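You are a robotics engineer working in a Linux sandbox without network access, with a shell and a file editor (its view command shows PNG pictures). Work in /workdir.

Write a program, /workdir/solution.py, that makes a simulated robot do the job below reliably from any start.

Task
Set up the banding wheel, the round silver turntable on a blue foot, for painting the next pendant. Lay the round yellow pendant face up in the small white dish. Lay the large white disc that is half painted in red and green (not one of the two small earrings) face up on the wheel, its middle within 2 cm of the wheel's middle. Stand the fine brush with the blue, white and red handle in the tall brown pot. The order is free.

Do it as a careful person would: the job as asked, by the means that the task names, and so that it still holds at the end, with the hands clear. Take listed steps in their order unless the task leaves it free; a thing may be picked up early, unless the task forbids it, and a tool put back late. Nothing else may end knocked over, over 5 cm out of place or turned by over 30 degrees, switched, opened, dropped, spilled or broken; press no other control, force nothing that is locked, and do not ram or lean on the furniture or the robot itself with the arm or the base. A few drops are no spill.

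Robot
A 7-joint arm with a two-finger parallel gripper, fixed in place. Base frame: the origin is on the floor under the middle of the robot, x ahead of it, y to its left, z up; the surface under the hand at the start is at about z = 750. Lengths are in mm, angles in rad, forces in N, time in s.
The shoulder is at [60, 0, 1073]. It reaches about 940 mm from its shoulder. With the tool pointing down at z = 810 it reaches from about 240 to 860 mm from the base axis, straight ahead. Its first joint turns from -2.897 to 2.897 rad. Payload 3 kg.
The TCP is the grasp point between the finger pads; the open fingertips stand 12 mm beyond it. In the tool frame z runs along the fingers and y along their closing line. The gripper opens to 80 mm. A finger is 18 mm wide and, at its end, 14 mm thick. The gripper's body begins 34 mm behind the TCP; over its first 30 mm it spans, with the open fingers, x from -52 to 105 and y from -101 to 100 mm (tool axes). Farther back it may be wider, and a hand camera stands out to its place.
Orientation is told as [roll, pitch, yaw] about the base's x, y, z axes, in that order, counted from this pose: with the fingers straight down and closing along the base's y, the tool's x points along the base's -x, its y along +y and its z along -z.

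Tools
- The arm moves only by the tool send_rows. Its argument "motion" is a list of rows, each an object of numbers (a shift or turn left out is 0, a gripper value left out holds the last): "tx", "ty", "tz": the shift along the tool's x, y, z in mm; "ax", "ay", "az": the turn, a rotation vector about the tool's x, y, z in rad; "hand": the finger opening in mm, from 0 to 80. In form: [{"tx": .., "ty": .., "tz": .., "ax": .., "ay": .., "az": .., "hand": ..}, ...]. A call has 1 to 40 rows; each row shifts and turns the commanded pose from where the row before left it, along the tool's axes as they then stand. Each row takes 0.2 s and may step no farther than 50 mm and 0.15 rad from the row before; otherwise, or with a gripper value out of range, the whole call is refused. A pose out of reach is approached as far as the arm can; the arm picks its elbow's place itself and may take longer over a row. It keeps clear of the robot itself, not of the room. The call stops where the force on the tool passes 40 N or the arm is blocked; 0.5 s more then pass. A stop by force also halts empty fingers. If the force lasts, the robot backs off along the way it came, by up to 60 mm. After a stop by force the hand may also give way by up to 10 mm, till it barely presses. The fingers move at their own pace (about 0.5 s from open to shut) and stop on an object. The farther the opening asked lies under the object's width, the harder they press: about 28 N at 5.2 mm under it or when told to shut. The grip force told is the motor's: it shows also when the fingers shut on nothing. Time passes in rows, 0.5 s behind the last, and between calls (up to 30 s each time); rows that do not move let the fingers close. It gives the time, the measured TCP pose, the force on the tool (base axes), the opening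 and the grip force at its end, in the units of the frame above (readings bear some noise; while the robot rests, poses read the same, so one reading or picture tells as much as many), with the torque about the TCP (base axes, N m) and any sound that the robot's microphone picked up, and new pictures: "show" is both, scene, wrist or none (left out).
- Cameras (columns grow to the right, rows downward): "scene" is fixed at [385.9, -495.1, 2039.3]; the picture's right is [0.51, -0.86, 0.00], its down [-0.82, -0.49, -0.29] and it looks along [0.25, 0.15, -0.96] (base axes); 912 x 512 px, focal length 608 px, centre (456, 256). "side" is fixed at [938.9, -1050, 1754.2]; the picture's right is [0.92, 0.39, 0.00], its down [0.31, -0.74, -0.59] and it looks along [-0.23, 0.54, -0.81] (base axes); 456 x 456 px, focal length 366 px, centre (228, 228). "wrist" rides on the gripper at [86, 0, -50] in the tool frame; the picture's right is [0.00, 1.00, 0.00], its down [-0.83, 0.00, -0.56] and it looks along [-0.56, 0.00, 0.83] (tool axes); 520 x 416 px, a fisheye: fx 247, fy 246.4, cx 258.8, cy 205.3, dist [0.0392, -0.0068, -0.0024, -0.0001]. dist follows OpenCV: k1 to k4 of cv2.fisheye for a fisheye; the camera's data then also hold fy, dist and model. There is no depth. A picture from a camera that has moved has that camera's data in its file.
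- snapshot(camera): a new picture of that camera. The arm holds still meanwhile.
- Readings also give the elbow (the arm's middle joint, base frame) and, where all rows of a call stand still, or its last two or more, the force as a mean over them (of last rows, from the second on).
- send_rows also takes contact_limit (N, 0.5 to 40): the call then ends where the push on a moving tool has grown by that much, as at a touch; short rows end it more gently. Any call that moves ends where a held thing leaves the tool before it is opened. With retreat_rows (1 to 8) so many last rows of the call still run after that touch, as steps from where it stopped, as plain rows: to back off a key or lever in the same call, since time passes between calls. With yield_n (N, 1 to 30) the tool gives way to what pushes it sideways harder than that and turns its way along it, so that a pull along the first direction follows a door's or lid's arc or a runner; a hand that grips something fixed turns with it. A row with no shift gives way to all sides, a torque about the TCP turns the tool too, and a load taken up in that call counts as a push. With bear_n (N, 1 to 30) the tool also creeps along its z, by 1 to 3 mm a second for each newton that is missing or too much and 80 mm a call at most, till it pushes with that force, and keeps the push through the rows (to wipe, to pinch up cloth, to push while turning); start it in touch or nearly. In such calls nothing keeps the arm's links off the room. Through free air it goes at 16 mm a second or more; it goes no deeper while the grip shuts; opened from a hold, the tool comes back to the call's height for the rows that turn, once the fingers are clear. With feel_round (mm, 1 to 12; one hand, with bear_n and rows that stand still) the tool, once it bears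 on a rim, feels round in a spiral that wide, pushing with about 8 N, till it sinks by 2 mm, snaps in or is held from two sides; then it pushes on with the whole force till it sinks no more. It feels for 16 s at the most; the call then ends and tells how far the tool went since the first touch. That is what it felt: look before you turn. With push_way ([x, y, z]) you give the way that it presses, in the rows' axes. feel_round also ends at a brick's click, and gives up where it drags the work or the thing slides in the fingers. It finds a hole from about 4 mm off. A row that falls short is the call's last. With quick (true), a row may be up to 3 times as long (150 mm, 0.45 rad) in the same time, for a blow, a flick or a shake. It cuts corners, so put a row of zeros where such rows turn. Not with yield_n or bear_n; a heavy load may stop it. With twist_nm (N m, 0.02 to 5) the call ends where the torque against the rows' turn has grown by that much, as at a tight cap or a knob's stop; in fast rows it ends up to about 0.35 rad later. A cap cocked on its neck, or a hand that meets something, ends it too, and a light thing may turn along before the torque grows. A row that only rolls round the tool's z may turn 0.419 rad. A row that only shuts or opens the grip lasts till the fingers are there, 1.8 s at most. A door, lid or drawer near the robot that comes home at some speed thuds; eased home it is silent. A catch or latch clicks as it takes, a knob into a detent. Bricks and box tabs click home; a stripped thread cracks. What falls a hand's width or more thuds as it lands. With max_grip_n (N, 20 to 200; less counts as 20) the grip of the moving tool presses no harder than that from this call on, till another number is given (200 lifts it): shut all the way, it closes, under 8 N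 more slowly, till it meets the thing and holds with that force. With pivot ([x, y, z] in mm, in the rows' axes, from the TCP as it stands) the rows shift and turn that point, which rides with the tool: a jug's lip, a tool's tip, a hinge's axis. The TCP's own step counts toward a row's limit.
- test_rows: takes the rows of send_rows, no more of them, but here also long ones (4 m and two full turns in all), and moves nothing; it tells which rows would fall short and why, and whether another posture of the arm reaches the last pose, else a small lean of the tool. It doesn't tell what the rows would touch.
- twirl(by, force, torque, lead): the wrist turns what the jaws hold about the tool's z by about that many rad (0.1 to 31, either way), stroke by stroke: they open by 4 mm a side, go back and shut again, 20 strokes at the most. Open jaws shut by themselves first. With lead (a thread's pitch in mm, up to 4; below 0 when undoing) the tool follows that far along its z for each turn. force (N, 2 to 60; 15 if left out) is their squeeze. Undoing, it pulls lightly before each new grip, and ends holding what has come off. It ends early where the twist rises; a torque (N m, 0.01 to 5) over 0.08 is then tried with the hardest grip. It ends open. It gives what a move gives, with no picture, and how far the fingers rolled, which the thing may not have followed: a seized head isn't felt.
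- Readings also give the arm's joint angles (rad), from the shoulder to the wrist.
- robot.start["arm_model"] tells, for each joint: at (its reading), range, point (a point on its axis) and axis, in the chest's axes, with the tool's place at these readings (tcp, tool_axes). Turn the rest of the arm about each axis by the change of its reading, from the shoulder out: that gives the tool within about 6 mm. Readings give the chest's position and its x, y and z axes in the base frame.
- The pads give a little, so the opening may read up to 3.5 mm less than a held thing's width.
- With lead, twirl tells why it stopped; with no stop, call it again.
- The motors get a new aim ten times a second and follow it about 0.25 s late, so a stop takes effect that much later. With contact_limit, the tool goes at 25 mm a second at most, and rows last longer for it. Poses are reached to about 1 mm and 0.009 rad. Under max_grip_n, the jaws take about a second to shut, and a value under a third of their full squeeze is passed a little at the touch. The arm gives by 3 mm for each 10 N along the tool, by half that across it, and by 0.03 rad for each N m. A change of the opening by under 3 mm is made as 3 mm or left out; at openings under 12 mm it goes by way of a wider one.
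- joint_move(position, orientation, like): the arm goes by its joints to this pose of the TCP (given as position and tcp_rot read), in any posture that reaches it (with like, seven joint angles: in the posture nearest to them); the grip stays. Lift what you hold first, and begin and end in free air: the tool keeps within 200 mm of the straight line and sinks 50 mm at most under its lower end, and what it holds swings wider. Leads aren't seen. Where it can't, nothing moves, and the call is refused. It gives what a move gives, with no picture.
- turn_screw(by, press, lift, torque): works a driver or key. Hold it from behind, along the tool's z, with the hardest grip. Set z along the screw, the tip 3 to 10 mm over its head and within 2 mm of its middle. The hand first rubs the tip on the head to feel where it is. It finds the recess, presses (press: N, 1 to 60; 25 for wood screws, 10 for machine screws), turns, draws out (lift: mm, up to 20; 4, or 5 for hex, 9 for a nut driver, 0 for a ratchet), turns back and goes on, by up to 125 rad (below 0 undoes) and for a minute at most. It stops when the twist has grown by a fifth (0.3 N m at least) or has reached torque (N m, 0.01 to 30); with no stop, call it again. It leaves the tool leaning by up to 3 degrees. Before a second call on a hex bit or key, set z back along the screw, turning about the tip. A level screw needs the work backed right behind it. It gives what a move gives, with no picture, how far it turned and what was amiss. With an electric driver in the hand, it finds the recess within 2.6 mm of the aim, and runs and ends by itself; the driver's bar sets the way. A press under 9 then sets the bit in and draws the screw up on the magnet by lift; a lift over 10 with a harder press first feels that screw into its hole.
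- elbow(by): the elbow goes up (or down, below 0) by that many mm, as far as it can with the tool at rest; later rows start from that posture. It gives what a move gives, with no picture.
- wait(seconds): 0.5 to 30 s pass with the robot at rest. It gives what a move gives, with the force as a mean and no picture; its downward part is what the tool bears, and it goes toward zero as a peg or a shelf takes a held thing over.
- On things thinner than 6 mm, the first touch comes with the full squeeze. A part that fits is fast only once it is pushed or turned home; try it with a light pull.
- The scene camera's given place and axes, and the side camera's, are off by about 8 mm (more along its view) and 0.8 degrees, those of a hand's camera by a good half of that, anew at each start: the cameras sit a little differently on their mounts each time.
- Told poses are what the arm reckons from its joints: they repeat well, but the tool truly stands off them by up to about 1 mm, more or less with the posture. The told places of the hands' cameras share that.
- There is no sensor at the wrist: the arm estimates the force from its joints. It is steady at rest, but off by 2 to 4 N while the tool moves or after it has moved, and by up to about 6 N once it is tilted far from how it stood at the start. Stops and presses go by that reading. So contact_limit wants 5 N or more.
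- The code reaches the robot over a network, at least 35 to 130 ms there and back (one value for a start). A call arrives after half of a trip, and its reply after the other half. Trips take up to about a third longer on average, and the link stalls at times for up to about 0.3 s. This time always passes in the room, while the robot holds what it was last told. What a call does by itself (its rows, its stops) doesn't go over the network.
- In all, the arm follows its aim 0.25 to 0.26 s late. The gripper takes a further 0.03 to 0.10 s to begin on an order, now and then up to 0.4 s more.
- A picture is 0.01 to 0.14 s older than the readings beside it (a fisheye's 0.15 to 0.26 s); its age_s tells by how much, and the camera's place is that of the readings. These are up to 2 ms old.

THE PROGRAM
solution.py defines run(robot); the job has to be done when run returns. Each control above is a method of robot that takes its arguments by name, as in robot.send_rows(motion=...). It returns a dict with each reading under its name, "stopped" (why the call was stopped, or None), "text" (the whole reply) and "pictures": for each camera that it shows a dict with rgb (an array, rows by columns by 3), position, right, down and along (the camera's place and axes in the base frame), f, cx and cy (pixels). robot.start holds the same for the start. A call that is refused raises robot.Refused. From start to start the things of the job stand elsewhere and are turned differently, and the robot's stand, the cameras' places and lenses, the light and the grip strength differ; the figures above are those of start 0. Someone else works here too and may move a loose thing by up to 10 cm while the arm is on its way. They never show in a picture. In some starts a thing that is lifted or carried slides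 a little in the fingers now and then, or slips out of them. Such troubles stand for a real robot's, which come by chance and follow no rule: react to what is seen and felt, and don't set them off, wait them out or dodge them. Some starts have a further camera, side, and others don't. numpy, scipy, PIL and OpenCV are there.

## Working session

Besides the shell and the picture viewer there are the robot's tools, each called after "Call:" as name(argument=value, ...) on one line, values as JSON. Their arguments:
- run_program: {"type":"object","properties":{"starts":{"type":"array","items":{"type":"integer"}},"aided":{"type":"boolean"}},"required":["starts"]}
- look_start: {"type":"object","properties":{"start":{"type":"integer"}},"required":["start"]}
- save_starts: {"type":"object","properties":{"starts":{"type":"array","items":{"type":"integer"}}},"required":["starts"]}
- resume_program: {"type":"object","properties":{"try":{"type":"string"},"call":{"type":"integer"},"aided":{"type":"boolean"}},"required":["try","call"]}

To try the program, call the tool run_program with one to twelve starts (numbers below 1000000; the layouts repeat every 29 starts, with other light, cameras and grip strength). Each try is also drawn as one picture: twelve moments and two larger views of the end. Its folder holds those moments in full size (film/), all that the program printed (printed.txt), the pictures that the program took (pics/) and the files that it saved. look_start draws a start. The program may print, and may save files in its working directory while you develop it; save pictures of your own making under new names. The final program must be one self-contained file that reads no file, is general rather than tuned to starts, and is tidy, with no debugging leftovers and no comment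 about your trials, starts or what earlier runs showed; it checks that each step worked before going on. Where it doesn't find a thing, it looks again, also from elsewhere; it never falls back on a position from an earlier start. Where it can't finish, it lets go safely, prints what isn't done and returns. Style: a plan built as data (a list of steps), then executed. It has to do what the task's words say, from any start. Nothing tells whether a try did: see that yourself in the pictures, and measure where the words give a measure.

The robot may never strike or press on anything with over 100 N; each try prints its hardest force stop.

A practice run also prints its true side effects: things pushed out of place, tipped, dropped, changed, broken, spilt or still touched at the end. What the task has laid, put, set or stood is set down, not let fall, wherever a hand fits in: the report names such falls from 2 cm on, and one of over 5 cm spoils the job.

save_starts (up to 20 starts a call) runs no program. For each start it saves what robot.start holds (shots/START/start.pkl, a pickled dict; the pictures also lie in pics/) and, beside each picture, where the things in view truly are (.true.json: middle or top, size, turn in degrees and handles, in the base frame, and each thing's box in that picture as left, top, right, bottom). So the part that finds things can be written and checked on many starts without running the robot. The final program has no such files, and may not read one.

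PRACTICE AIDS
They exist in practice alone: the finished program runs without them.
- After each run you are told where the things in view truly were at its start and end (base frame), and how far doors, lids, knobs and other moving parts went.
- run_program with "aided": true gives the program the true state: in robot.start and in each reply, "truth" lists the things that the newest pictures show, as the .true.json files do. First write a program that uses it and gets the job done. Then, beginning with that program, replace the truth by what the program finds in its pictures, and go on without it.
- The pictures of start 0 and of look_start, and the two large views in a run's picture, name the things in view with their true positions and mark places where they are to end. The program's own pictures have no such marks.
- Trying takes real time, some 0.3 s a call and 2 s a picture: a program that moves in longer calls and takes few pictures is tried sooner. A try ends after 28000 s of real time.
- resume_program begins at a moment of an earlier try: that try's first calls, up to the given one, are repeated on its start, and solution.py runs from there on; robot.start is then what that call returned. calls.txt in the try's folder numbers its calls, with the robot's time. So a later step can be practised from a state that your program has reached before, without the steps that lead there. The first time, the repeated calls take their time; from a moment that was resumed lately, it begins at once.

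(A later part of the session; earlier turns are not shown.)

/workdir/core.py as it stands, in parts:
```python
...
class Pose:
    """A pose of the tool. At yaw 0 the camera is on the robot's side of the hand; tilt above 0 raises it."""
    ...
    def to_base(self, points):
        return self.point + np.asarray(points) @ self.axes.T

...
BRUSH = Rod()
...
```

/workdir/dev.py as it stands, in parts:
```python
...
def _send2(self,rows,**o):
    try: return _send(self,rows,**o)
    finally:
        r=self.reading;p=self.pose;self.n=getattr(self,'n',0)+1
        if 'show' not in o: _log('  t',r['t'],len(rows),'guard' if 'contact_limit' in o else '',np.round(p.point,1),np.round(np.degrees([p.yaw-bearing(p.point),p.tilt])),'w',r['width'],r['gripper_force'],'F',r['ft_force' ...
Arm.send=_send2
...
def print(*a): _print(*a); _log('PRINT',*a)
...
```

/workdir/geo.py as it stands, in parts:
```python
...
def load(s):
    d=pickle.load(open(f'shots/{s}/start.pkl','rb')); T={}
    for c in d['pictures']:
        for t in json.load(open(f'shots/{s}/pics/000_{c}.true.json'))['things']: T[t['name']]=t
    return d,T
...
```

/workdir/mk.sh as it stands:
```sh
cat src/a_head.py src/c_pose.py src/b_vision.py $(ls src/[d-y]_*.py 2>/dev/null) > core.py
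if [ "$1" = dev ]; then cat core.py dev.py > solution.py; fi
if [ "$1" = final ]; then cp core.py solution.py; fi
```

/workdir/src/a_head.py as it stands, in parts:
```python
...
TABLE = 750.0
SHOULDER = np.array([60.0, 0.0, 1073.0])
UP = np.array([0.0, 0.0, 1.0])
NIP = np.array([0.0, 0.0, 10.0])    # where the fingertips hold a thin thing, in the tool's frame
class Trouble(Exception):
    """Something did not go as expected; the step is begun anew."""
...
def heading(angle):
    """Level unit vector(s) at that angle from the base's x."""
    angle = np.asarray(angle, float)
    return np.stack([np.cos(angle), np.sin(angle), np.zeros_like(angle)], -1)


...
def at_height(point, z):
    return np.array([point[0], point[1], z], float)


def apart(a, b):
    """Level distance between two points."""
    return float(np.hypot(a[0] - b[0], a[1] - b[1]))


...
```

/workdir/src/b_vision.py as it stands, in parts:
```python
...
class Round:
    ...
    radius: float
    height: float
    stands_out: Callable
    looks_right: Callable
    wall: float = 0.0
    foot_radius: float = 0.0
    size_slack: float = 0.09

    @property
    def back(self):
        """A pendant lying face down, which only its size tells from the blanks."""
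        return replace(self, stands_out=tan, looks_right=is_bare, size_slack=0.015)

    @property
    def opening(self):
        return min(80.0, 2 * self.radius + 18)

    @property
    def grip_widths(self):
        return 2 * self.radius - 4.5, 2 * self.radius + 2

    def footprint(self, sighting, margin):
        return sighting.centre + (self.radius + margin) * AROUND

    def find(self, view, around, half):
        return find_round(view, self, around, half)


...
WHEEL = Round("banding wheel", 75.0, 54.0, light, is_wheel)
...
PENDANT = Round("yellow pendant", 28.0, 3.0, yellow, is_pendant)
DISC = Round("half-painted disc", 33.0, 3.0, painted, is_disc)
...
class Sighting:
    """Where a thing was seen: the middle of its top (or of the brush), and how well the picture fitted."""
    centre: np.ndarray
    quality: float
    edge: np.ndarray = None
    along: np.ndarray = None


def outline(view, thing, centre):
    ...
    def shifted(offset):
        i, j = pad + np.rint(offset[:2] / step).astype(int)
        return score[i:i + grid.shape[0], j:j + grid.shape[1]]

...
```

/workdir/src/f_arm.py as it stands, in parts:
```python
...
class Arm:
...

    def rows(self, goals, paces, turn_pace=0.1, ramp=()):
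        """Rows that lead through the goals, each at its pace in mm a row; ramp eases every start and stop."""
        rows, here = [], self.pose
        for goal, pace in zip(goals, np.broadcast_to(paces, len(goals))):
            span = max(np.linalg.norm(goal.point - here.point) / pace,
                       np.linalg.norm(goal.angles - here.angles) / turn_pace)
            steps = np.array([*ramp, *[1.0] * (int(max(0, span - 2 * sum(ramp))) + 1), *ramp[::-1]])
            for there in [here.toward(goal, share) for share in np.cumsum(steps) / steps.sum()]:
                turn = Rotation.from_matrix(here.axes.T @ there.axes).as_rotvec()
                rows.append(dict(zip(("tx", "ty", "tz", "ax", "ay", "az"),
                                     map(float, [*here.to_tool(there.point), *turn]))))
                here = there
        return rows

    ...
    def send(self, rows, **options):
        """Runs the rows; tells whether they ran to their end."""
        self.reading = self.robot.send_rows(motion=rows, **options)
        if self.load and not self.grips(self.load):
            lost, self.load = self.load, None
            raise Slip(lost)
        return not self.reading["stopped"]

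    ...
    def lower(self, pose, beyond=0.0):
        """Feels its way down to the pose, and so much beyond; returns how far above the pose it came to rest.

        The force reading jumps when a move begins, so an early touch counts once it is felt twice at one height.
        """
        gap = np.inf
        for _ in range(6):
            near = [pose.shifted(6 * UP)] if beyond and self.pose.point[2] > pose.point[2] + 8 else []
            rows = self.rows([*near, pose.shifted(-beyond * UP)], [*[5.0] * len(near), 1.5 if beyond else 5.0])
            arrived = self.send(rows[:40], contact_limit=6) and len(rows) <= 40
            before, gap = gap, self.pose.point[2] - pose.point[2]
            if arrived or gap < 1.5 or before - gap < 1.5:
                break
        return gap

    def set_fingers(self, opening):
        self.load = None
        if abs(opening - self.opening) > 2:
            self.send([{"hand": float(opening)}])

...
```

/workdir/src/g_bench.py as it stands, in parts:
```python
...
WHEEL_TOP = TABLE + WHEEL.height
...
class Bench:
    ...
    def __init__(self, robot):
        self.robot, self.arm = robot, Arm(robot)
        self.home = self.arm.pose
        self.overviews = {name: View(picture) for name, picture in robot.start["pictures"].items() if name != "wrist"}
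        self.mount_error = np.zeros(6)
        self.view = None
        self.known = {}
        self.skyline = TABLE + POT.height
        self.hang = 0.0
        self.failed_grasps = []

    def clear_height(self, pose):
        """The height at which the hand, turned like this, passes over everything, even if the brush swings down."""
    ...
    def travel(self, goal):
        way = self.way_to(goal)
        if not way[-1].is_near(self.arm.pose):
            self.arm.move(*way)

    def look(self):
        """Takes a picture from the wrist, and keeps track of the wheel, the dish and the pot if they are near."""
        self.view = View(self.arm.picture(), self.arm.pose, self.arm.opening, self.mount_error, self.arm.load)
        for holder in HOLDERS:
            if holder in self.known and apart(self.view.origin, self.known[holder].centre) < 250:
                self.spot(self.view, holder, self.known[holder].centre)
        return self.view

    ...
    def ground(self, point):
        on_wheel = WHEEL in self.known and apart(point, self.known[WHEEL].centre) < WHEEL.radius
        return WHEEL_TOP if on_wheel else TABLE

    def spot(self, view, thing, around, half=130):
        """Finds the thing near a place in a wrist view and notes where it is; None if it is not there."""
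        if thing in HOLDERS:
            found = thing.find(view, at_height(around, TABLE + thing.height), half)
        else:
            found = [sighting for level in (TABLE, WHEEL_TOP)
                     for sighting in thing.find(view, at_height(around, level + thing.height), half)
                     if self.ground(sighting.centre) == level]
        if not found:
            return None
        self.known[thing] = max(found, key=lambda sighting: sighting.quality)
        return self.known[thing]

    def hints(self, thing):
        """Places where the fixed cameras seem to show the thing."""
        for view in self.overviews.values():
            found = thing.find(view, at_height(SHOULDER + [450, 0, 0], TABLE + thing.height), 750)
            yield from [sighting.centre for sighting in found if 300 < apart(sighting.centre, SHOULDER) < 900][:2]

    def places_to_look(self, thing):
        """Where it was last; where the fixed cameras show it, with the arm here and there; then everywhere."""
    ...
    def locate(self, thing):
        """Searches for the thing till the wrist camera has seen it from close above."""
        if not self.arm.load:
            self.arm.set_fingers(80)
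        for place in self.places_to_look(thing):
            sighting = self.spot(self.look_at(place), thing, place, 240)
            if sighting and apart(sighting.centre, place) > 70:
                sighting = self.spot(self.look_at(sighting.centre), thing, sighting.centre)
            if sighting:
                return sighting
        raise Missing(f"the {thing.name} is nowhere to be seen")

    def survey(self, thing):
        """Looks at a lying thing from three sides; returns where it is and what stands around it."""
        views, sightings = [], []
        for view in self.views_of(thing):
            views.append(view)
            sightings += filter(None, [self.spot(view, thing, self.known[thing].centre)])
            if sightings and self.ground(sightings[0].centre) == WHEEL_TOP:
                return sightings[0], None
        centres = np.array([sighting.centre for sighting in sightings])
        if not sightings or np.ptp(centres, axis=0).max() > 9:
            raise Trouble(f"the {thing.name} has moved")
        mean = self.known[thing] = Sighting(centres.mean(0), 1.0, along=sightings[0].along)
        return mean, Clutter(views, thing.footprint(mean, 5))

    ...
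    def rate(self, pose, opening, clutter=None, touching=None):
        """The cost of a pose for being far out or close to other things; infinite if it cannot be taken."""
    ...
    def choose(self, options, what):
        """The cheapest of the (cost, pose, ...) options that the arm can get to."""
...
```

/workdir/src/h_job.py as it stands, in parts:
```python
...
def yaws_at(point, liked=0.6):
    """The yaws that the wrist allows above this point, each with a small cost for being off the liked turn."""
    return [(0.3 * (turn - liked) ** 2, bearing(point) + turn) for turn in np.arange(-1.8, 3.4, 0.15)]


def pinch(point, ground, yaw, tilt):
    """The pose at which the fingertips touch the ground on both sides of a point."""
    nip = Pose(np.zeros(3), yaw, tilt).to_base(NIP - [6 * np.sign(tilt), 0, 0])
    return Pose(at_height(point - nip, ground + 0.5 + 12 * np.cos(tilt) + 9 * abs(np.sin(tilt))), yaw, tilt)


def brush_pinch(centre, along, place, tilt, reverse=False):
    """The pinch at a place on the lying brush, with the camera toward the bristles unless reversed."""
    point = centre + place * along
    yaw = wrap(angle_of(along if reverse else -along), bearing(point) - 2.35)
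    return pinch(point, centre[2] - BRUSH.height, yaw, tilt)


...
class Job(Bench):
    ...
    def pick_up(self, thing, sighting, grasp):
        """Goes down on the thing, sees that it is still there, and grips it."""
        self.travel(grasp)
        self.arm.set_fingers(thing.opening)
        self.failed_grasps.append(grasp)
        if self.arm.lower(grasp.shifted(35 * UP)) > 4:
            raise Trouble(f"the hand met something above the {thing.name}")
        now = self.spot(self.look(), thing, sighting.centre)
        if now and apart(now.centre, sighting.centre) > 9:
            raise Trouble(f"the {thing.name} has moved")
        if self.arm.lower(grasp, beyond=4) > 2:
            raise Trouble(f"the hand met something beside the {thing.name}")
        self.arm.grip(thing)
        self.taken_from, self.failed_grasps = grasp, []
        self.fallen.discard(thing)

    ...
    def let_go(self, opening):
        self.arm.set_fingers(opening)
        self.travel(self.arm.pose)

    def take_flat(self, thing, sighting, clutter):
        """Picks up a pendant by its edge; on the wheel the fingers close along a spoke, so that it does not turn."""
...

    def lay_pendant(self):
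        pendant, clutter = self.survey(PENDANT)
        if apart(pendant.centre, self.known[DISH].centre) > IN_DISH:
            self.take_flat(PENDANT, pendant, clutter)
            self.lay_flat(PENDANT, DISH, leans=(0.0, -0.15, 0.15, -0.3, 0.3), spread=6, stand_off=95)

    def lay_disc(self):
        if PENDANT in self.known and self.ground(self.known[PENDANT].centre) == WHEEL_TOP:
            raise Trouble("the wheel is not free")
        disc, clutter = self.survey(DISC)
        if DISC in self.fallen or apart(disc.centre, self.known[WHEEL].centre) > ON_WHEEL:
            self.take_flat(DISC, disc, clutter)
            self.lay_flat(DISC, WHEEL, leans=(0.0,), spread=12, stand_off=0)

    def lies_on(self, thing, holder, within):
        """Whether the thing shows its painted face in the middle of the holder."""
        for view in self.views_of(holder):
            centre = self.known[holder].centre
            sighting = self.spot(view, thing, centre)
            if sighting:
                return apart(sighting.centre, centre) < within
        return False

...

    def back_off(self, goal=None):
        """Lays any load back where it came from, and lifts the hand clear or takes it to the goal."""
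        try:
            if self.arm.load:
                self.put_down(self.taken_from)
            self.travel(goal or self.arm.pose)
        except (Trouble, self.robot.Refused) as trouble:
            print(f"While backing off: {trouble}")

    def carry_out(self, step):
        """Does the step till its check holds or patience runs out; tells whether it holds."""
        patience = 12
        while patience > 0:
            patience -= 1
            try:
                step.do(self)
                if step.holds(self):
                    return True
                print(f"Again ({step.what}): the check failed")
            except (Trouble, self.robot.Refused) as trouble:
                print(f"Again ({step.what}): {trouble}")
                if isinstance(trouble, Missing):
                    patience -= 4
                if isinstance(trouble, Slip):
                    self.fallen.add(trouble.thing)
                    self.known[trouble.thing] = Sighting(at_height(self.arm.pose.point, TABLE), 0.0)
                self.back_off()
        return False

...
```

```bash
cd /workdir && python3 - <<'E'
def sub(path,*pairs):
    s=open(path).read()
    for a,b in pairs:
        assert s.count(a)==1,(path,a,s.count(a))
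        s=s.replace(a,b)
    open(path,'w').write(s)
sub('src/b_vision.py',("""    along: np.ndarray = None
""","""    along: np.ndarray = None
    face_up: bool = True
"""))
sub('src/f_arm.py',
("""    def rows(self, goals""","""    @property
    def is_twisted(self):
        \"\"\"Whether the elbow has drifted far round to one side, which costs reach.\"\"\"
        return abs(self.reading["joint angles"][2]) > 1.1

    def untwist(self):
        \"\"\"Takes the posture that the arm began in; the tool has to be near where it began.\"\"\"
        start = self.robot.start
        self.reading = self.robot.joint_move(position=list(start["position"]), orientation=list(start["tcp_rot"]),
                                             like=list(start["joint angles"]))

    def rows(self, goals"""),
("""                break
        return gap
""","""                break
        if arrived and gap + beyond > 1.5:
            self.send(self.rows([self.pose.shifted((gap + beyond) * UP)], 5.0))    # takes the pressure off
        return gap
"""))
sub('src/g_bench.py',
("""        self.failed_grasps = []
""","""        self.failed_grasps = []
        self.backs = {}    # the looks of the pendants that have fallen, and so may lie face down
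"""),
("""    def look(self):""","""    def straighten(self):
        if self.arm.is_twisted and not self.arm.load:
            self.travel(self.home)
            self.arm.untwist()

    def look(self):"""),
("""    def spot(self, view""","""    def find_lying(self, view, thing, around, half):
        return [sighting for level in (TABLE, WHEEL_TOP)
                for sighting in thing.find(view, at_height(around, level + thing.height), half)
                if self.ground(sighting.centre) == level]

    def spot(self, view"""),
("""            found = [sighting for level in (TABLE, WHEEL_TOP)
                     for sighting in thing.find(view, at_height(around, level + thing.height), half)
                     if self.ground(sighting.centre) == level]
        if not found:
""","""            found = self.find_lying(view, thing, around, half)
        if not found and thing in self.backs:
            found = [replace(sighting, face_up=False)
                     for sighting in self.find_lying(view, self.backs[thing], around, half) if sighting.quality > 0.8]
        if not found:
"""),
("""        for view in self.overviews.values():
            found = thing.find(view, at_height(SHOULDER + [450, 0, 0], TABLE + thing.height), 750)
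            yield from [sighting.centre for sighting in found if 300 < apart(sighting.centre, SHOULDER) < 900][:2]
""","""        for looks in filter(None, (thing, self.backs.get(thing))):
            for view in self.overviews.values():
                found = looks.find(view, at_height(SHOULDER + [450, 0, 0], TABLE + thing.height), 750)
                yield from [each.centre for each in found if 300 < apart(each.centre, SHOULDER) < 900][:2]
"""),
("""        if not self.arm.load:
            self.arm.set_fingers(80)
        for place in self.places_to_look(thing):
""","""        if not self.arm.load:
            self.arm.set_fingers(80)
        for place in self.places_to_look(thing):
            self.straighten()
"""),
("""Sighting(centres.mean(0), 1.0, along=sightings[0].along)""","""replace(sightings[0], centre=centres.mean(0))"""))
sub('src/h_job.py',
("""def brush_pinch(""","""def holding(point, yaw, tilt):
    \"\"\"The pose at which the fingertips hold a thin thing at this point.\"\"\"
    return Pose(point - Pose(np.zeros(3), yaw, tilt).to_base(NIP), yaw, tilt)


def brush_pinch("""),
("""        self.travel(grasp)
        self.arm.set_fingers(thing.opening)
""","""        self.travel(grasp)
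        self.arm.set_fingers(thing.opening)
        seen_here_before = any(apart(failed.point, grasp.point) < 30 for failed in self.failed_grasps)
"""),
("""        if now and apart(now.centre, sighting.centre) > 9:
""","""        if not (apart(now.centre, sighting.centre) < 9 if now else seen_here_before):
"""),
("""    def lay_pendant(self):
        pendant, clutter = self.survey(PENDANT)
""","""    def turn_over(self, thing):
        \"\"\"Draws the held pendant, front edge dipped, over the wheel's rim, which swivels it between the pads.\"\"\"
        centre, rim = self.known[WHEEL].centre, WHEEL.radius
        marks = ((rim + thing.radius + 8, 12, 0.7), (rim + 0.75 * thing.radius, 12, 0.7), (rim, 19, 0.7),
                 (rim - 30, 19, 0.7), (0, 14, 0.0))
        options = []
        for cost, yaw in yaws_at(centre):
            way = [holding(centre - short * heading(yaw) + above * UP, yaw, tilt) for short, above, tilt in marks]
            options.append((cost + sum(self.rate(pose, thing.opening, None, WHEEL) for pose in way), *way))
        first, *sweep = self.choose(options, "the wheel's rim")
        self.travel(first)
        if self.arm.lower(first) > 3 or not all(self.arm.send(self.arm.rows([pose], 4.0, 0.06), contact_limit=15)
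                                                for pose in sweep):
            raise Trouble(f"the {thing.name} caught on the wheel")
        self.arm.lower(pinch(centre, WHEEL_TOP, first.yaw, 0.0), beyond=4)
        self.let_go(thing.opening)
        self.known[thing] = Sighting(centre, 0.0)

    def survey_face_up(self, thing):
        \"\"\"Surveys a pendant; one that fell on its face is first turned over onto the wheel.\"\"\"
        for _ in range(3):
            sighting, clutter = self.survey(thing)
            if sighting.face_up:
                return sighting, clutter
            self.take_flat(thing, sighting, clutter)
            self.turn_over(thing)
        raise Trouble(f"the {thing.name} still lies face down")

    def lay_pendant(self):
        pendant, clutter = self.survey_face_up(PENDANT)
"""),
("""        disc, clutter = self.survey(DISC)""","""        disc, clutter = self.survey_face_up(DISC)"""),
("""                return apart(sighting.centre, centre) < within""","""                return sighting.face_up and apart(sighting.centre, centre) < within"""),
("""                    self.fallen.add(trouble.thing)
                    self.known[trouble.thing] = Sighting(at_height(self.arm.pose.point, TABLE), 0.0)
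""","""                    self.note_fall(trouble.thing)
"""),
("""    def back_off(self""","""    def note_fall(self, thing):
        self.fallen.add(thing)
        self.known[thing] = Sighting(at_height(self.arm.pose.point, TABLE), 0.0)
        if thing is not BRUSH:
            self.backs[thing] = thing.back

    def back_off(self"""),
("""            print(f"While backing off: {trouble}")
""","""            print(f"While backing off: {trouble}")
            if isinstance(trouble, Slip):
                self.note_fall(trouble.thing)
"""))
sub('dev.py',("""r.get('sound',''))""","""r.get('sound',''),'q3',r['joint angles'][2])"""))
E
python3 -c "
import pickle;d=pickle.load(open('/workdir/shots/0/start.pkl','rb'));print({k:(type(v).__name__, v if k in('position','tcp_rot','joint angles','joint_angles','joints') else '') for k,v in d.items()})
import glob
print([pickle.load(open(f,'rb')).get('joint angles',[0]*3)[2] for f in sorted(glob.glob('/workdir/shots/*/start.pkl'))])"; sh mk.sh dev
```

```text
{'stopped': ('NoneType', ''), 'text': ('str', ''), 't': ('float', ''), 'position': ('list', [333.4, -285.9, 1114.7]), 'tcp_rot': ('list', [-0.002, -0.002, 0.0]), 'ft_force': ('list', ''), 'wrist_torque': ('list', ''), 'width': ('float', ''), 'gripper_force': ('float', ''), 'joint angles': ('list', [-0.419, -0.534, -0.34, 2.454, -0.183, 1.201, -0.648]), 'elbow': ('list', ''), 'chest position': ('list', ''), 'chest axes': ('list', ''), 'pictures': ('dict', ''), 'arm_model': ('dict', '')}
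[-0.34, 0.023, 0.026, -0.138, 0.201, 0.042, 0.014, 0.01, -0.052, 0.005, 0.021, -0.019, 0.035, -0.038, 0.023, -0.183, -0.157, 0.016, 0.002, 0.021, 0.002, -0.045, -0.742, 0.024, 0.003, 0.016, -0.075, 0.002, 0.002, -0.262, 0.002, -0.403, -0.089, 0.052, 0.044, 0.012, -0.442, 0.016, -0.051, 0.0]
```

```bash
cd /workdir && python3 -c "
import pickle,glob,numpy as np
P=np.array([pickle.load(open(f,'rb'))['position'] for f in sorted(glob.glob('/workdir/shots/*/start.pkl'))]);print(P.min(0),P.max(0),np.hypot(P[:,0]-60,P[:,1]).max())"
```

```text
[  91.7 -339.6 1057.5] [ 543.   490.1 1165.4] 515.9096529432261
```

Call:
run_program(starts=[2,14,15,18,19,20,21,22], aided=true)

```text
start 2: the program ran to its end; ended at 190 s after 90 calls; force stops 0; side effects: none; picture: runs/028_start2/film.png
truly, at the start (base frame, mm): yellow pendant middle [296.0, 694.0, 805.0], turned 73.0 degrees; mixing dish middle [573.0, 481.0, 763.0], turned -29.0 degrees; half-painted pendant middle [646.0, 161.0, 751.0], turned 151.0 degrees; banding wheel top top [297.0, 665.0, 804.0], turned -45.0 degrees; fine paint brush middle [782.0, 188.0, 753.0], turned 162.0 degrees; brush pot middle [617.0, 317.0, 797.0], turned 6.0 degrees; bangle stand middle [1275.0, 247.0, 865.0], turned 143.0 degrees; flat paint brush middle [403.0, 453.0, 754.0], turned -53.0 degrees; resin brush middle [426.0, 476.0, 753.0], turned -49.0 degrees
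truly, at the end (base frame, mm): yellow pendant middle [573.0, 481.0, 755.0], turned 31.0 degrees; mixing dish middle [573.0, 481.0, 763.0], turned -29.0 degrees; half-painted pendant middle [296.0, 666.0, 805.0], turned -155.0 degrees; banding wheel top top [297.0, 665.0, 804.0], turned -47.0 degrees; fine paint brush middle [611.0, 339.0, 835.0], turned 114.0 degrees; brush pot middle [617.0, 317.0, 797.0], turned 6.0 degrees; bangle stand middle [1275.0, 247.0, 865.0], turned 143.0 degrees; flat paint brush middle [403.0, 453.0, 754.0], turned -53.0 degrees; resin brush middle [426.0, 476.0, 753.0], turned -49.0 degrees
truly, parts that move: banding wheel turns from 0 (shut) to 360 (open) degrees: 0 at the start, -2.1 to 0 on the way, -2.1 at the end

start 14: the program ran to its end; ended at 194 s after 88 calls; force stops 0; side effects: none; picture: runs/028_start14/film.png
truly, at the start (base frame, mm): yellow pendant middle [345.0, 612.0, 805.0], turned 37.0 degrees; mixing dish middle [633.0, 438.0, 763.0], turned -7.0 degrees; half-painted pendant middle [779.0, 57.0, 751.0], turned 43.0 degrees; banding wheel top top [332.0, 629.0, 804.0], turned -45.0 degrees; fine paint brush middle [818.0, 153.0, 753.0], turned 162.0 degrees; brush pot middle [576.0, 317.0, 797.0], turned -33.0 degrees; bangle stand middle [1282.0, 235.0, 865.0], turned -45.0 degrees; banding wheel middle [332.0, 629.0, 798.0], turned to -0.0 degrees (shut 0.0, open 360.0); pencil middle [219.0, 601.0, 754.0], turned -41.0 degrees
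truly, at the end (base frame, mm): yellow pendant middle [633.0, 438.0, 755.0], turned 103.0 degrees; mixing dish middle [633.0, 438.0, 763.0], turned -7.0 degrees; half-painted pendant middle [333.0, 630.0, 805.0], turned 106.0 degrees; banding wheel top top [332.0, 629.0, 804.0], turned -44.0 degrees; fine paint brush middle [563.0, 335.0, 835.0], turned 118.0 degrees; brush pot middle [576.0, 317.0, 797.0], turned -33.0 degrees; bangle stand middle [1282.0, 235.0, 865.0], turned -45.0 degrees; banding wheel middle [332.0, 629.0, 798.0], turned to 0.9 degrees (shut 0.0, open 360.0); pencil middle [219.0, 601.0, 754.0], turned -41.0 degrees
truly, parts that move: banding wheel turns from 0 (shut) to 360 (open) degrees: -0 at the start, -0 to 0.9 on the way, 0.9 at the end

start 15: the program ran to its end; ended at 251 s after 116 calls; force stops 0; side effects: none; picture: runs/028_start15/film.png
truly, at the start (base frame, mm): yellow pendant middle [416.0, 615.0, 805.0], turned 76.0 degrees; mixing dish middle [611.0, 486.0, 763.0], turned -164.0 degrees; half-painted pendant middle [619.0, 256.0, 751.0], turned -74.0 degrees; banding wheel top top [403.0, 629.0, 804.0], turned -45.0 degrees; fine paint brush middle [888.0, 153.0, 753.0], turned 162.0 degrees; brush pot middle [751.0, 234.0, 797.0], turned -36.0 degrees; bangle stand middle [1410.0, 232.0, 865.0], turned -73.0 degrees; flat paint brush middle [509.0, 417.0, 754.0], turned -53.0 degrees; resin brush middle [532.0, 441.0, 753.0], turned -49.0 degrees
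truly, at the end (base frame, mm): yellow pendant middle [611.0, 485.0, 755.0], turned -179.0 degrees; mixing dish middle [611.0, 485.0, 763.0], turned -164.0 degrees; half-painted pendant middle [403.0, 630.0, 805.0], turned -11.0 degrees; banding wheel top top [403.0, 629.0, 804.0], turned -43.0 degrees; fine paint brush middle [748.0, 256.0, 835.0], turned 100.0 degrees; brush pot middle [751.0, 234.0, 797.0], turned -36.0 degrees; bangle stand middle [1410.0, 232.0, 865.0], turned -73.0 degrees; flat paint brush middle [509.0, 417.0, 754.0], turned -53.0 degrees; resin brush middle [532.0, 441.0, 753.0], turned -49.0 degrees
truly, parts that move: banding wheel turns from 0 (shut) to 360 (open) degrees: -0 at the start, -0 to 2.8 on the way, 1.8 at the end

start 18: the program ran to its end; ended at 218 s after 101 calls; force stops 0; side effects: none; picture: runs/028_start18/film.png
truly, at the start (base frame, mm): yellow pendant middle [367.0, 632.0, 805.0], turned -117.0 degrees; mixing dish middle [690.0, 453.0, 763.0], turned -143.0 degrees; half-painted pendant middle [623.0, 274.0, 751.0], turned 6.0 degrees; banding wheel top top [403.0, 629.0, 804.0], turned -45.0 degrees; fine paint brush middle [888.0, 153.0, 753.0], turned 162.0 degrees; brush pot middle [753.0, 315.0, 797.0], turned -30.0 degrees; bangle stand middle [1352.0, 236.0, 865.0], turned -45.0 degrees; pencil middle [290.0, 601.0, 754.0], turned -41.0 degrees
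truly, at the end (base frame, mm): yellow pendant middle [690.0, 453.0, 755.0], turned -60.0 degrees; mixing dish middle [690.0, 453.0, 763.0], turned -143.0 degrees; half-painted pendant middle [403.0, 631.0, 805.0], turned 54.0 degrees; banding wheel top top [403.0, 629.0, 804.0], turned -46.0 degrees; fine paint brush middle [753.0, 337.0, 835.0], turned 97.0 degrees; brush pot middle [753.0, 315.0, 797.0], turned -30.0 degrees; bangle stand middle [1352.0, 236.0, 865.0], turned -45.0 degrees; pencil middle [290.0, 601.0, 754.0], turned -41.0 degrees
truly, parts that move: banding wheel turns from 0 (shut) to 360 (open) degrees: -0 at the start, -1.4 to -0 on the way, -1.4 at the end
Again (lay the half-painted disc on the wheel): the half-painted disc has moved

start 19: the program ran to its end; ended at 349 s after 165 calls; force stops 0; side effects: none; picture: runs/028_start19/film.png
truly, at the start (base frame, mm): yellow pendant middle [382.0, 561.0, 805.0], turned -89.0 degrees; mixing dish middle [490.0, 511.0, 763.0], turned -136.0 degrees; half-painted pendant middle [643.0, 394.0, 751.0], turned -30.0 degrees; banding wheel top top [367.0, 594.0, 804.0], turned -45.0 degrees; fine paint brush middle [853.0, 118.0, 753.0], turned 162.0 degrees; brush pot middle [671.0, 157.0, 797.0], turned 38.0 degrees; bangle stand middle [1317.0, 200.0, 865.0], turned -45.0 degrees
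truly, at the end (base frame, mm): yellow pendant middle [490.0, 511.0, 755.0], turned 60.0 degrees; mixing dish middle [490.0, 511.0, 763.0], turned -136.0 degrees; half-painted pendant middle [367.0, 595.0, 805.0], turned -22.0 degrees; banding wheel top top [368.0, 594.0, 804.0], turned -47.0 degrees; fine paint brush middle [671.0, 179.0, 835.0], turned 98.0 degrees; brush pot middle [671.0, 157.0, 797.0], turned 38.0 degrees; bangle stand middle [1317.0, 200.0, 865.0], turned -45.0 degrees
truly, parts that move: banding wheel turns from 0 (shut) to 360 (open) degrees: -0 at the start, -2.1 to 0.8 on the way, -1.8 at the end
Again (lay the yellow pendant in the dish): the yellow pendant left the fingers
Again (lay the half-painted disc on the wheel): the half-painted disc left the fingers
Again (lay the half-painted disc on the wheel): the half-painted disc left the fingers
Again (stand the fine brush in the pot): the fine brush has moved

start 20: the program ran to its end; ended at 202 s after 87 calls; force stops 0; side effects: none; picture: runs/028_start20/film.png
truly, at the start (base frame, mm): yellow pendant middle [321.0, 592.0, 805.0], turned 119.0 degrees; mixing dish middle [627.0, 417.0, 763.0], turned 117.0 degrees; half-painted pendant middle [674.0, 244.0, 751.0], turned 32.0 degrees; banding wheel top top [332.0, 629.0, 804.0], turned -45.0 degrees; fine paint brush middle [817.0, 153.0, 753.0], turned 162.0 degrees; brush pot middle [744.0, 338.0, 797.0], turned -174.0 degrees; bangle stand middle [1326.0, 251.0, 865.0], turned -48.0 degrees
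truly, at the end (base frame, mm): yellow pendant middle [627.0, 418.0, 755.0], turned 139.0 degrees; mixing dish middle [627.0, 418.0, 763.0], turned 117.0 degrees; half-painted pendant middle [333.0, 632.0, 805.0], turned 74.0 degrees; banding wheel top top [332.0, 629.0, 804.0], turned -46.0 degrees; fine paint brush middle [737.0, 360.0, 834.0], turned 103.0 degrees; brush pot middle [744.0, 338.0, 797.0], turned -174.0 degrees; bangle stand middle [1326.0, 251.0, 865.0], turned -48.0 degrees
truly, parts that move: banding wheel turns from 0 (shut) to 360 (open) degrees: -0 at the start, -2.9 to -0 on the way, -1.1 at the end

start 21: the program ran to its end; ended at 351 s after 157 calls; force stops 0; side effects: none; picture: runs/028_start21/film.png
truly, at the start (base frame, mm): yellow pendant middle [358.0, 650.0, 805.0], turned 171.0 degrees; mixing dish middle [667.0, 407.0, 763.0], turned -27.0 degrees; half-painted pendant middle [634.0, 181.0, 751.0], turned -158.0 degrees; banding wheel top top [332.0, 629.0, 804.0], turned -45.0 degrees; fine paint brush middle [817.0, 153.0, 753.0], turned 162.0 degrees; brush pot middle [738.0, 323.0, 797.0], turned -128.0 degrees; bangle stand middle [1326.0, 244.0, 865.0], turned -38.0 degrees; flat paint brush middle [438.0, 417.0, 754.0], turned -53.0 degrees
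truly, at the end (base frame, mm): yellow pendant middle [666.0, 407.0, 755.0], turned -139.0 degrees; mixing dish middle [667.0, 407.0, 763.0], turned -27.0 degrees; half-painted pendant middle [332.0, 629.0, 805.0], turned -64.0 degrees; banding wheel top top [332.0, 629.0, 804.0], turned -46.0 degrees; fine paint brush middle [733.0, 345.0, 835.0], turned 107.0 degrees; brush pot middle [738.0, 323.0, 797.0], turned -128.0 degrees; bangle stand middle [1326.0, 244.0, 865.0], turned -38.0 degrees; flat paint brush middle [438.0, 417.0, 754.0], turned -53.0 degrees
truly, parts that move: banding wheel turns from 0 (shut) to 360 (open) degrees: 0 at the start, -4.7 to 0 on the way, -1.2 at the end
Again (lay the yellow pendant in the dish): the yellow pendant has moved
Again (lay the yellow pendant in the dish): the yellow pendant left the fingers
Again (lay the yellow pendant in the dish): the yellow pendant left the fingers
Again (lay the yellow pendant in the dish): the yellow pendant left the fingers
Again (lay the half-painted disc on the wheel): the half-painted disc left the fingers

start 22: the program ran to its end; ended at 422 s after 198 calls; force stops 1, the hardest at 40 N; side effects: none; picture: runs/028_start22/film.png
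truly, at the start (base frame, mm): yellow pendant middle [662.0, 225.0, 805.0], turned 81.0 degrees; mixing dish middle [557.0, -180.0, 763.0], turned -134.0 degrees; half-painted pendant middle [522.0, -442.0, 751.0], turned -158.0 degrees; banding wheel top top [630.0, 210.0, 804.0], turned -90.0 degrees; fine paint brush middle [636.0, -470.0, 753.0], turned 117.0 degrees; brush pot middle [711.0, -210.0, 797.0], turned 4.0 degrees; bangle stand middle [1022.0, -740.0, 865.0], turned -90.0 degrees; pencil middle [530.0, 270.0, 754.0], turned -86.0 degrees; banding wheel middle [630.0, 210.0, 798.0], turned to 0.0 degrees (shut 0.0, open 360.0)
truly, at the end (base frame, mm): yellow pendant middle [557.0, -180.0, 755.0], turned 87.0 degrees; mixing dish middle [557.0, -180.0, 763.0], turned -134.0 degrees; half-painted pendant middle [630.0, 211.0, 805.0], turned 36.0 degrees; banding wheel top top [630.0, 210.0, 804.0], turned -90.0 degrees; fine paint brush middle [721.0, -191.0, 835.0], turned 66.0 degrees; brush pot middle [711.0, -210.0, 797.0], turned 4.0 degrees; bangle stand middle [1022.0, -740.0, 865.0], turned -90.0 degrees; pencil middle [530.0, 270.0, 754.0], turned -86.0 degrees; banding wheel middle [630.0, 210.0, 798.0], turned to 0.0 degrees (shut 0.0, open 360.0)
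truly, parts that move: banding wheel turns from 0 (shut) to 360 (open) degrees: 0 at the start, -1.4 to 0 on the way, 0 at the end
Again (lay the yellow pendant in the dish): the yellow pendant has moved
Again (lay the half-painted disc on the wheel): the half-painted disc left the fingers
Again (lay the half-painted disc on the wheel): the half-painted disc left the fingers
Again (lay the half-painted disc on the wheel): the half-painted disc left the fingers
Again (lay the half-painted disc on the wheel): the half-painted disc left the fingers
Again (lay the half-painted disc on the wheel): the half-painted disc left the fingers
Again (stand the fine brush in the pot): the fine brush left the fingers
```

```bash
cd /workdir && awk '/CHOOSE the half/{p=1} p' runs/028_start22/log.txt | grep -v "^LOOK" | cut -c1-170 | grep -n -E "CHOOSE|PRINT|stopped| 28\.| 2[0-9]\.[0-9] F|spot" | head -90
```

```text
1:CHOOSE the half-painted disc cost 0.0 rank 0 [ 522. -441.  762.] [34.  0.] stretch 561 
4: spot half-painted disc (array([ 523.1, -440.5,  753. ]), 0.96)
5:  t 105.0 13 guard [ 521.9 -441.   762.2] [35.  0.] w 80.0 0.0 F [-0.2, 0.0, 1.7] stopped in row 13: touch   q3 -0.45
6:  t 106.9 3  [ 521.8 -441.   762.3] [34.  0.] w 64.8 22.5 F [-0.5, 0.3, 1.0]   q3 -0.452
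7:CHOOSE the banding wheel cost 0.0 rank 0 [629. 211. 816.] [34.  0.] stretch 522 
8:  t 108.5 40  [ 522.3 -441.4  837.3] [34.  0.] w 0.0 15.4 F [-0.8, 0.0, -0.6] stopped in row 5: the held thing left the tool; the commande  q3 -0.524
9:PRINT Again (lay the half-painted disc on the wheel): the half-painted disc left the fingers
13: spot half-painted disc (array([ 522.5, -439.6,  753. ]), 0.99)
14: spot half-painted disc (array([ 522.5, -439.6,  753. ]), 0.99)
16: spot half-painted disc (array([ 522.5, -440.3,  753. ]), 0.99)
18: spot half-painted disc (array([ 522.3, -440.1,  753. ]), 0.99)
19:CHOOSE the half-painted disc cost 0.0 rank 0 [ 522. -440.  762.] [34.  0.] stretch 560 
22: spot half-painted disc (array([ 523.3, -439.6,  753. ]), 0.96)
23:  t 136.6 13 guard [ 522.5 -440.1  762.4] [34.  0.] w 80.0 0.0 F [-0.9, 1.3, 1.6] stopped in row 12: touch   q3 -0.436
24:  t 138.2 3  [ 522.4 -440.1  762.3] [34.  0.] w 64.8 21.6 F [-1.0, 1.1, 1.4]   q3 -0.436
25:CHOOSE the banding wheel cost 0.0 rank 0 [629. 211. 816.] [34.  0.] stretch 522 
26:  t 142.5 40  [ 473.8 -202.4  876.3] [39. -0.] w 0.0 17.8 F [-1.0, 0.6, 0.1] stopped in row 19: the held thing left the tool; the command  q3 -0.503
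27:PRINT Again (lay the half-painted disc on the wheel): the half-painted disc left the fingers
30: spot half-painted disc (array([ 478.1, -226.5,  753. ]), 0.99)
31: spot half-painted disc (array([ 478.2, -226.6,  753. ]), 0.99)
33: spot half-painted disc (array([ 478.5, -226.5,  753. ]), 0.99)
35: spot half-painted disc (array([ 478.2, -226.5,  753. ]), 0.99)
36:CHOOSE the half-painted disc cost 1.9 rank 0 [ 482. -225.  764.] [51. -9.] stretch 389 
39: spot half-painted disc (array([ 479.1, -225.6,  753. ]), 0.99)
40:  t 168.4 13 guard [ 481.9 -224.7  763.6] [51. -9.] w 79.5 0.2 F [0.4, 0.0, 1.0] stopped in row 13: touch   q3 -0.166
41:  t 170.0 3  [ 482.2 -224.9  763.8] [51. -9.] w 64.8 22.1 F [-0.1, 0.2, 0.8]   q3 -0.168
42:CHOOSE the banding wheel cost 0.0 rank 0 [632. 215. 818.] [34. -9.] stretch 502 
43:  t 171.6 32  [ 481.6 -224.7  855.8] [51. -8.] w 0.0 14.0 F [-2.0, 0.9, -1.2] stopped in row 6: the held thing left the tool; the commande  q3 -0.407
44:PRINT Again (lay the half-painted disc on the wheel): the half-painted disc left the fingers
48: spot half-painted disc (array([ 474.7, -217.1,  753. ]), 0.99)
49: spot half-painted disc (array([ 474.7, -217.1,  753. ]), 0.99)
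51: spot half-painted disc (array([ 474.5, -217.3,  753. ]), 0.99)
53: spot half-painted disc (array([ 474.2, -217. ,  753. ]), 0.98)
54:CHOOSE the half-painted disc cost 1.9 rank 0 [ 479. -215.  764.] [51. -9.] stretch 381 
57: spot half-painted disc (array([ 475.4, -216.2,  753. ]), 0.98)
58:  t 200.2 13 guard [ 478.8 -215.7  763.3] [51. -9.] w 80.0 0.0 F [-1.2, 0.7, 1.1] stopped in row 13: the force on the tool passed its limit at  q3 -0.215
59:  t 201.6 3  [ 478.8 -215.7  763.2] [51. -9.] w 64.8 21.8 F [-0.8, 0.8, 1.1]   q3 -0.216
60:CHOOSE the banding wheel cost 0.0 rank 0 [632. 215. 818.] [34. -9.] stretch 502 
61:  t 203.3 31  [ 479.7 -216.   851.3] [51. -9.] w 0.0 15.9 F [0.0, 1.2, -0.2] stopped in row 5: the held thing left the tool; the commande  q3 -0.456
62:PRINT Again (lay the half-painted disc on the wheel): the half-painted disc left the fingers
66: spot half-painted disc (array([ 475.1, -217.2,  753. ]), 0.99)
67: spot half-painted disc (array([ 475.1, -217.2,  753. ]), 0.99)
69: spot half-painted disc (array([ 475.1, -217.1,  753. ]), 0.99)
71: spot half-painted disc (array([ 475.1, -217.1,  753. ]), 0.98)
72:CHOOSE the half-painted disc cost 2.0 rank 0 [ 479. -215.  764.] [51. -9.] stretch 382 
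75: spot half-painted disc (array([ 476.1, -215.9,  753. ]), 0.99)
76:  t 232.1 13 guard [ 479.6 -215.3  763.5] [51. -9.] w 80.0 0.1 F [-1.7, 1.5, 2.5] stopped in row 13: touch   q3 -0.251
77:  t 233.7 3  [ 479.5 -215.1  763.5] [51. -9.] w 64.8 22.2 F [-0.8, 1.4, 1.2]   q3 -0.251
78:CHOOSE the banding wheel cost 0.0 rank 0 [632. 215. 818.] [34. -9.] stretch 502 
79:  t 239.5 31  [591.9 125.4 878.5] [35. -9.] w 0.0 17.7 F [-2.7, 0.7, 0.6] stopped in row 26: the held thing left the tool; the command  q3 -0.251
80:PRINT Again (lay the half-painted disc on the wheel): the half-painted disc left the fingers
83: spot half-painted disc (array([579.2,  99.3, 753. ]), 0.97)
84: spot half-painted disc (array([579.2,  99.3, 753. ]), 0.97)
86: spot half-painted disc (array([578.9,  98. , 753. ]), 0.96)
88: spot half-painted disc (array([578.1, 100.3, 753. ]), 0.99)
89:CHOOSE the half-painted disc cost 11.4 rank 0 [579. 100. 765.] [-103.   26.] stretch 444 
92: spot half-painted disc (array([578.5,  97.6, 753. ]), 0.96)
93:  t 269.6 13 guard [578.9  99.6 765. ] [-103.   26.] w 80.0 0.2 F [-1.4, 0.7, 2.4] stopped in row 13: touch   q3 -0.396
94:  t 271.5 3  [578.9  99.6 765. ] [-103.   26.] w 64.8 22.0 F [-1.0, 0.8, 1.1]   q3 -0.396
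95:CHOOSE the banding wheel cost 1.3 rank 0 [631. 210. 819.] [34. 26.] stretch 604 
96:  t 279.1 35  [630.  210.5 878.8] [34. 26.] w 64.8 22.0 F [-0.6, -0.3, -0.1]   q3 -0.281
97: spot banding wheel (array([629.6, 211. , 804. ]), 0.54)
98: spot banding wheel (array([629.6, 211. , 804. ]), 0.54)
99:  t 281.5 5  [629.6 210.4 833.1] [35. 26.] w 64.8 22.4 F [0.1, 0.2, 0.9]   q3 -0.262
100: spot banding wheel (array([629.7, 211.3, 804. ]), 0.68)
102:  t 284.9 13 guard [629.1 210.6 818.9] [34. 26.] w 64.8 21.8 F [-0.2, -1.4, 1.1] stopped in row 10: touch   q3 -0.257
103: spot banding wheel (array([629.9, 211.3, 804. ]), 0.47)
109: spot banding wheel (array([630.1, 211.1, 804. ]), 1.0)
110: spot half-painted disc (array([630.2, 212.7, 807. ]), 0.92)
113: spot fine brush (array([ 636.4, -468.5,  752.5]), 0.38)
114: spot fine brush (array([ 636.4, -468.7,  752.5]), 0.38)
116: spot fine brush (array([ 636.1, -469. ,  752.5]), 0.33)
118: spot fine brush (array([ 636.2, -468.5,  752.5]), 0.38)
119:CHOOSE the brush cost 1.2 rank 0 [ 613. -421.  764.] [-26. -11.] stretch 584 (0.8333333333333334, 57, -0.2, False)
123: spot fine brush (array([ 639.2, -473.2,  752.5]), 0.2)
124:  t 325.1 13 guard [ 613.4 -421.2  763.6] [-26. -12.] w 16.5 0.0 F [-1.2, 0.7, 2.3] stopped in row 13: touch   q3 -0.559
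125:  t 326.6 3  [ 613.5 -421.1  763.6] [-26. -12.] w 3.5 21.4 F [-1.1, 0.7, 2.0]   q3 -0.56
126:CHOOSE the pot cost 0.5 rank 0 [ 713. -202.  908.] [-95.  70.] stretch 613 
127:  t 328.5 32  [ 612.5 -420.8  878.6] [-26. -11.] w 0.0 17.0 F [-1.5, 0.8, 0.9] stopped in row 6: the held thing left the tool; the commande  q3 -0.691
128:PRINT Again (stand the fine brush in the pot): the fine brush left the fingers
131: spot brown pot (array([ 710. , -208.3,  845. ]), 0.92)
138: spot fine brush (array([ 633. , -461.6,  752.5]), 0.27)
139: spot fine brush (array([ 633.2, -461.7,  752.5]), 0.26)
141: spot fine brush (array([ 633.2, -461.9,  752.5]), 0.34)
143: spot fine brush (array([ 633.1, -461.3,  752.5]), 0.39)
144:CHOOSE the brush cost 0.3 rank 0 [ 612. -418.  764.] [-27. -11.] stretch 583 (0.0, 52, -0.2, False)
148: spot fine brush (array([ 634.9, -465.2,  752.5]), 0.2)
149:  t 372.8 13 guard [ 612.6 -417.6  763.8] [-28. -12.] w 17.2 0.1 F [-0.4, 0.7, 2.0] stopped in row 13: touch   q3 -0.569
150:  t 374.3 3  [ 612.6 -417.5  763.8] [-28. -12.] w 3.8 22.1 F [0.1, 0.5, 1.4]   q3 -0.569
151:CHOOSE the pot cost 1.9 rank 0 [ 719. -203.  903.] [-95.  70.] stretch 620 
```

```bash
cd /workdir && for r in runs/028_*; do echo $r $(grep -o "q3 .*" $r/log.txt | awk '{if($2>mx)mx=$2; if($2<mn)mn=$2} END{print mn,mx}'); done; grep -h -B3 -A1 "40 N\|passed" runs/028_start22/log.txt | cut -c1-200
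```

```text
runs/028_start14 -0.527 0.255
runs/028_start15 -0.22 0.642
runs/028_start18 -0.609 0.185
runs/028_start19 -0.201 0.723
runs/028_start2 -0.244 0.578
runs/028_start20 -0.11 0.831
runs/028_start21 -0.199 0.627
runs/028_start22 -0.984
  t 196.2 16 guard [ 479.  -215.5  798.1] [51. -8.] w 80.0 0.0 F [-1.1, 0.4, 2.0]   q3 -0.323
LOOK 28
 spot half-painted disc (array([ 475.4, -216.2,  753. ]), 0.98)
  t 200.2 13 guard [ 478.8 -215.7  763.3] [51. -9.] w 80.0 0.0 F [-1.2, 0.7, 1.1] stopped in row 13: the force on the tool passed its limit at  q3 -0.215
  t 201.6 3  [ 478.8 -215.7  763.2] [51. -9.] w 64.8 21.8 F [-0.8, 0.8, 1.1]   q3 -0.216
```

```bash
cd /workdir && for s in 18 19 21 22; do echo == $s; grep -B7 -A6 "has moved" runs/028_start$s/log.txt | grep -v "^  t " | cut -c1-140; done
```

```text
== 18
LOOK 13
 spot half-painted disc (array([623. , 274.8, 753. ]), 0.98)
CHOOSE the half-painted disc cost 0.0 rank 0 [623. 275. 762.] [26.  0.] stretch 548 
LOOK 14
 spot half-painted disc (array([686.6, 248.8, 753. ]), 0.72)
PRINT Again (lay the half-painted disc on the wheel): the half-painted disc has moved
LOOK 15
 spot half-painted disc (array([686.3, 248.2, 753. ]), 0.99)
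 spot half-painted disc (array([686.2, 248.1, 753. ]), 0.99)
== 19
CHOOSE the brush cost 17.2 rank 0 [801. 135. 762.] [151.   0.] stretch 673 (16.2, 55, 0.0, True)
CHOOSE a free place cost 0.8 rank 0 [798.  91. 762.] [180.   0.] stretch 664 
LOOK 32
 spot fine brush None
PRINT Again (stand the fine brush in the pot): the fine brush has moved
LOOK 33
 spot fine brush (array([853. , 118.2, 752.5]), 0.35)
 spot fine brush (array([852.9, 118.3, 752.5]), 0.35)
== 21
 spot yellow pendant (array([359.8, 648.3, 807. ]), 0.99)
CHOOSE the yellow pendant cost 0.4 rank 0 [360. 648. 816.] [60.  0.] stretch 628 
LOOK 6
 spot yellow pendant (array([330.5, 642.9, 807. ]), 0.98)
PRINT Again (lay the yellow pendant in the dish): the yellow pendant has moved
LOOK 7
 spot yellow pendant (array([330.4, 642.8, 807. ]), 0.99)
 spot yellow pendant (array([330.4, 642.8, 807. ]), 0.99)
== 22
 spot yellow pendant (array([661. , 226.1, 807. ]), 0.99)
CHOOSE the yellow pendant cost 0.4 rank 0 [661. 226. 816.] [95.  0.] stretch 556 
LOOK 6
 spot yellow pendant (array([605.7, 202.8, 807. ]), 0.77)
PRINT Again (lay the yellow pendant in the dish): the yellow pendant has moved
LOOK 7
 spot yellow pendant (array([605.9, 203.3, 807. ]), 1.0)
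 spot yellow pendant (array([605.9, 203.2, 807. ]), 1.0)
```

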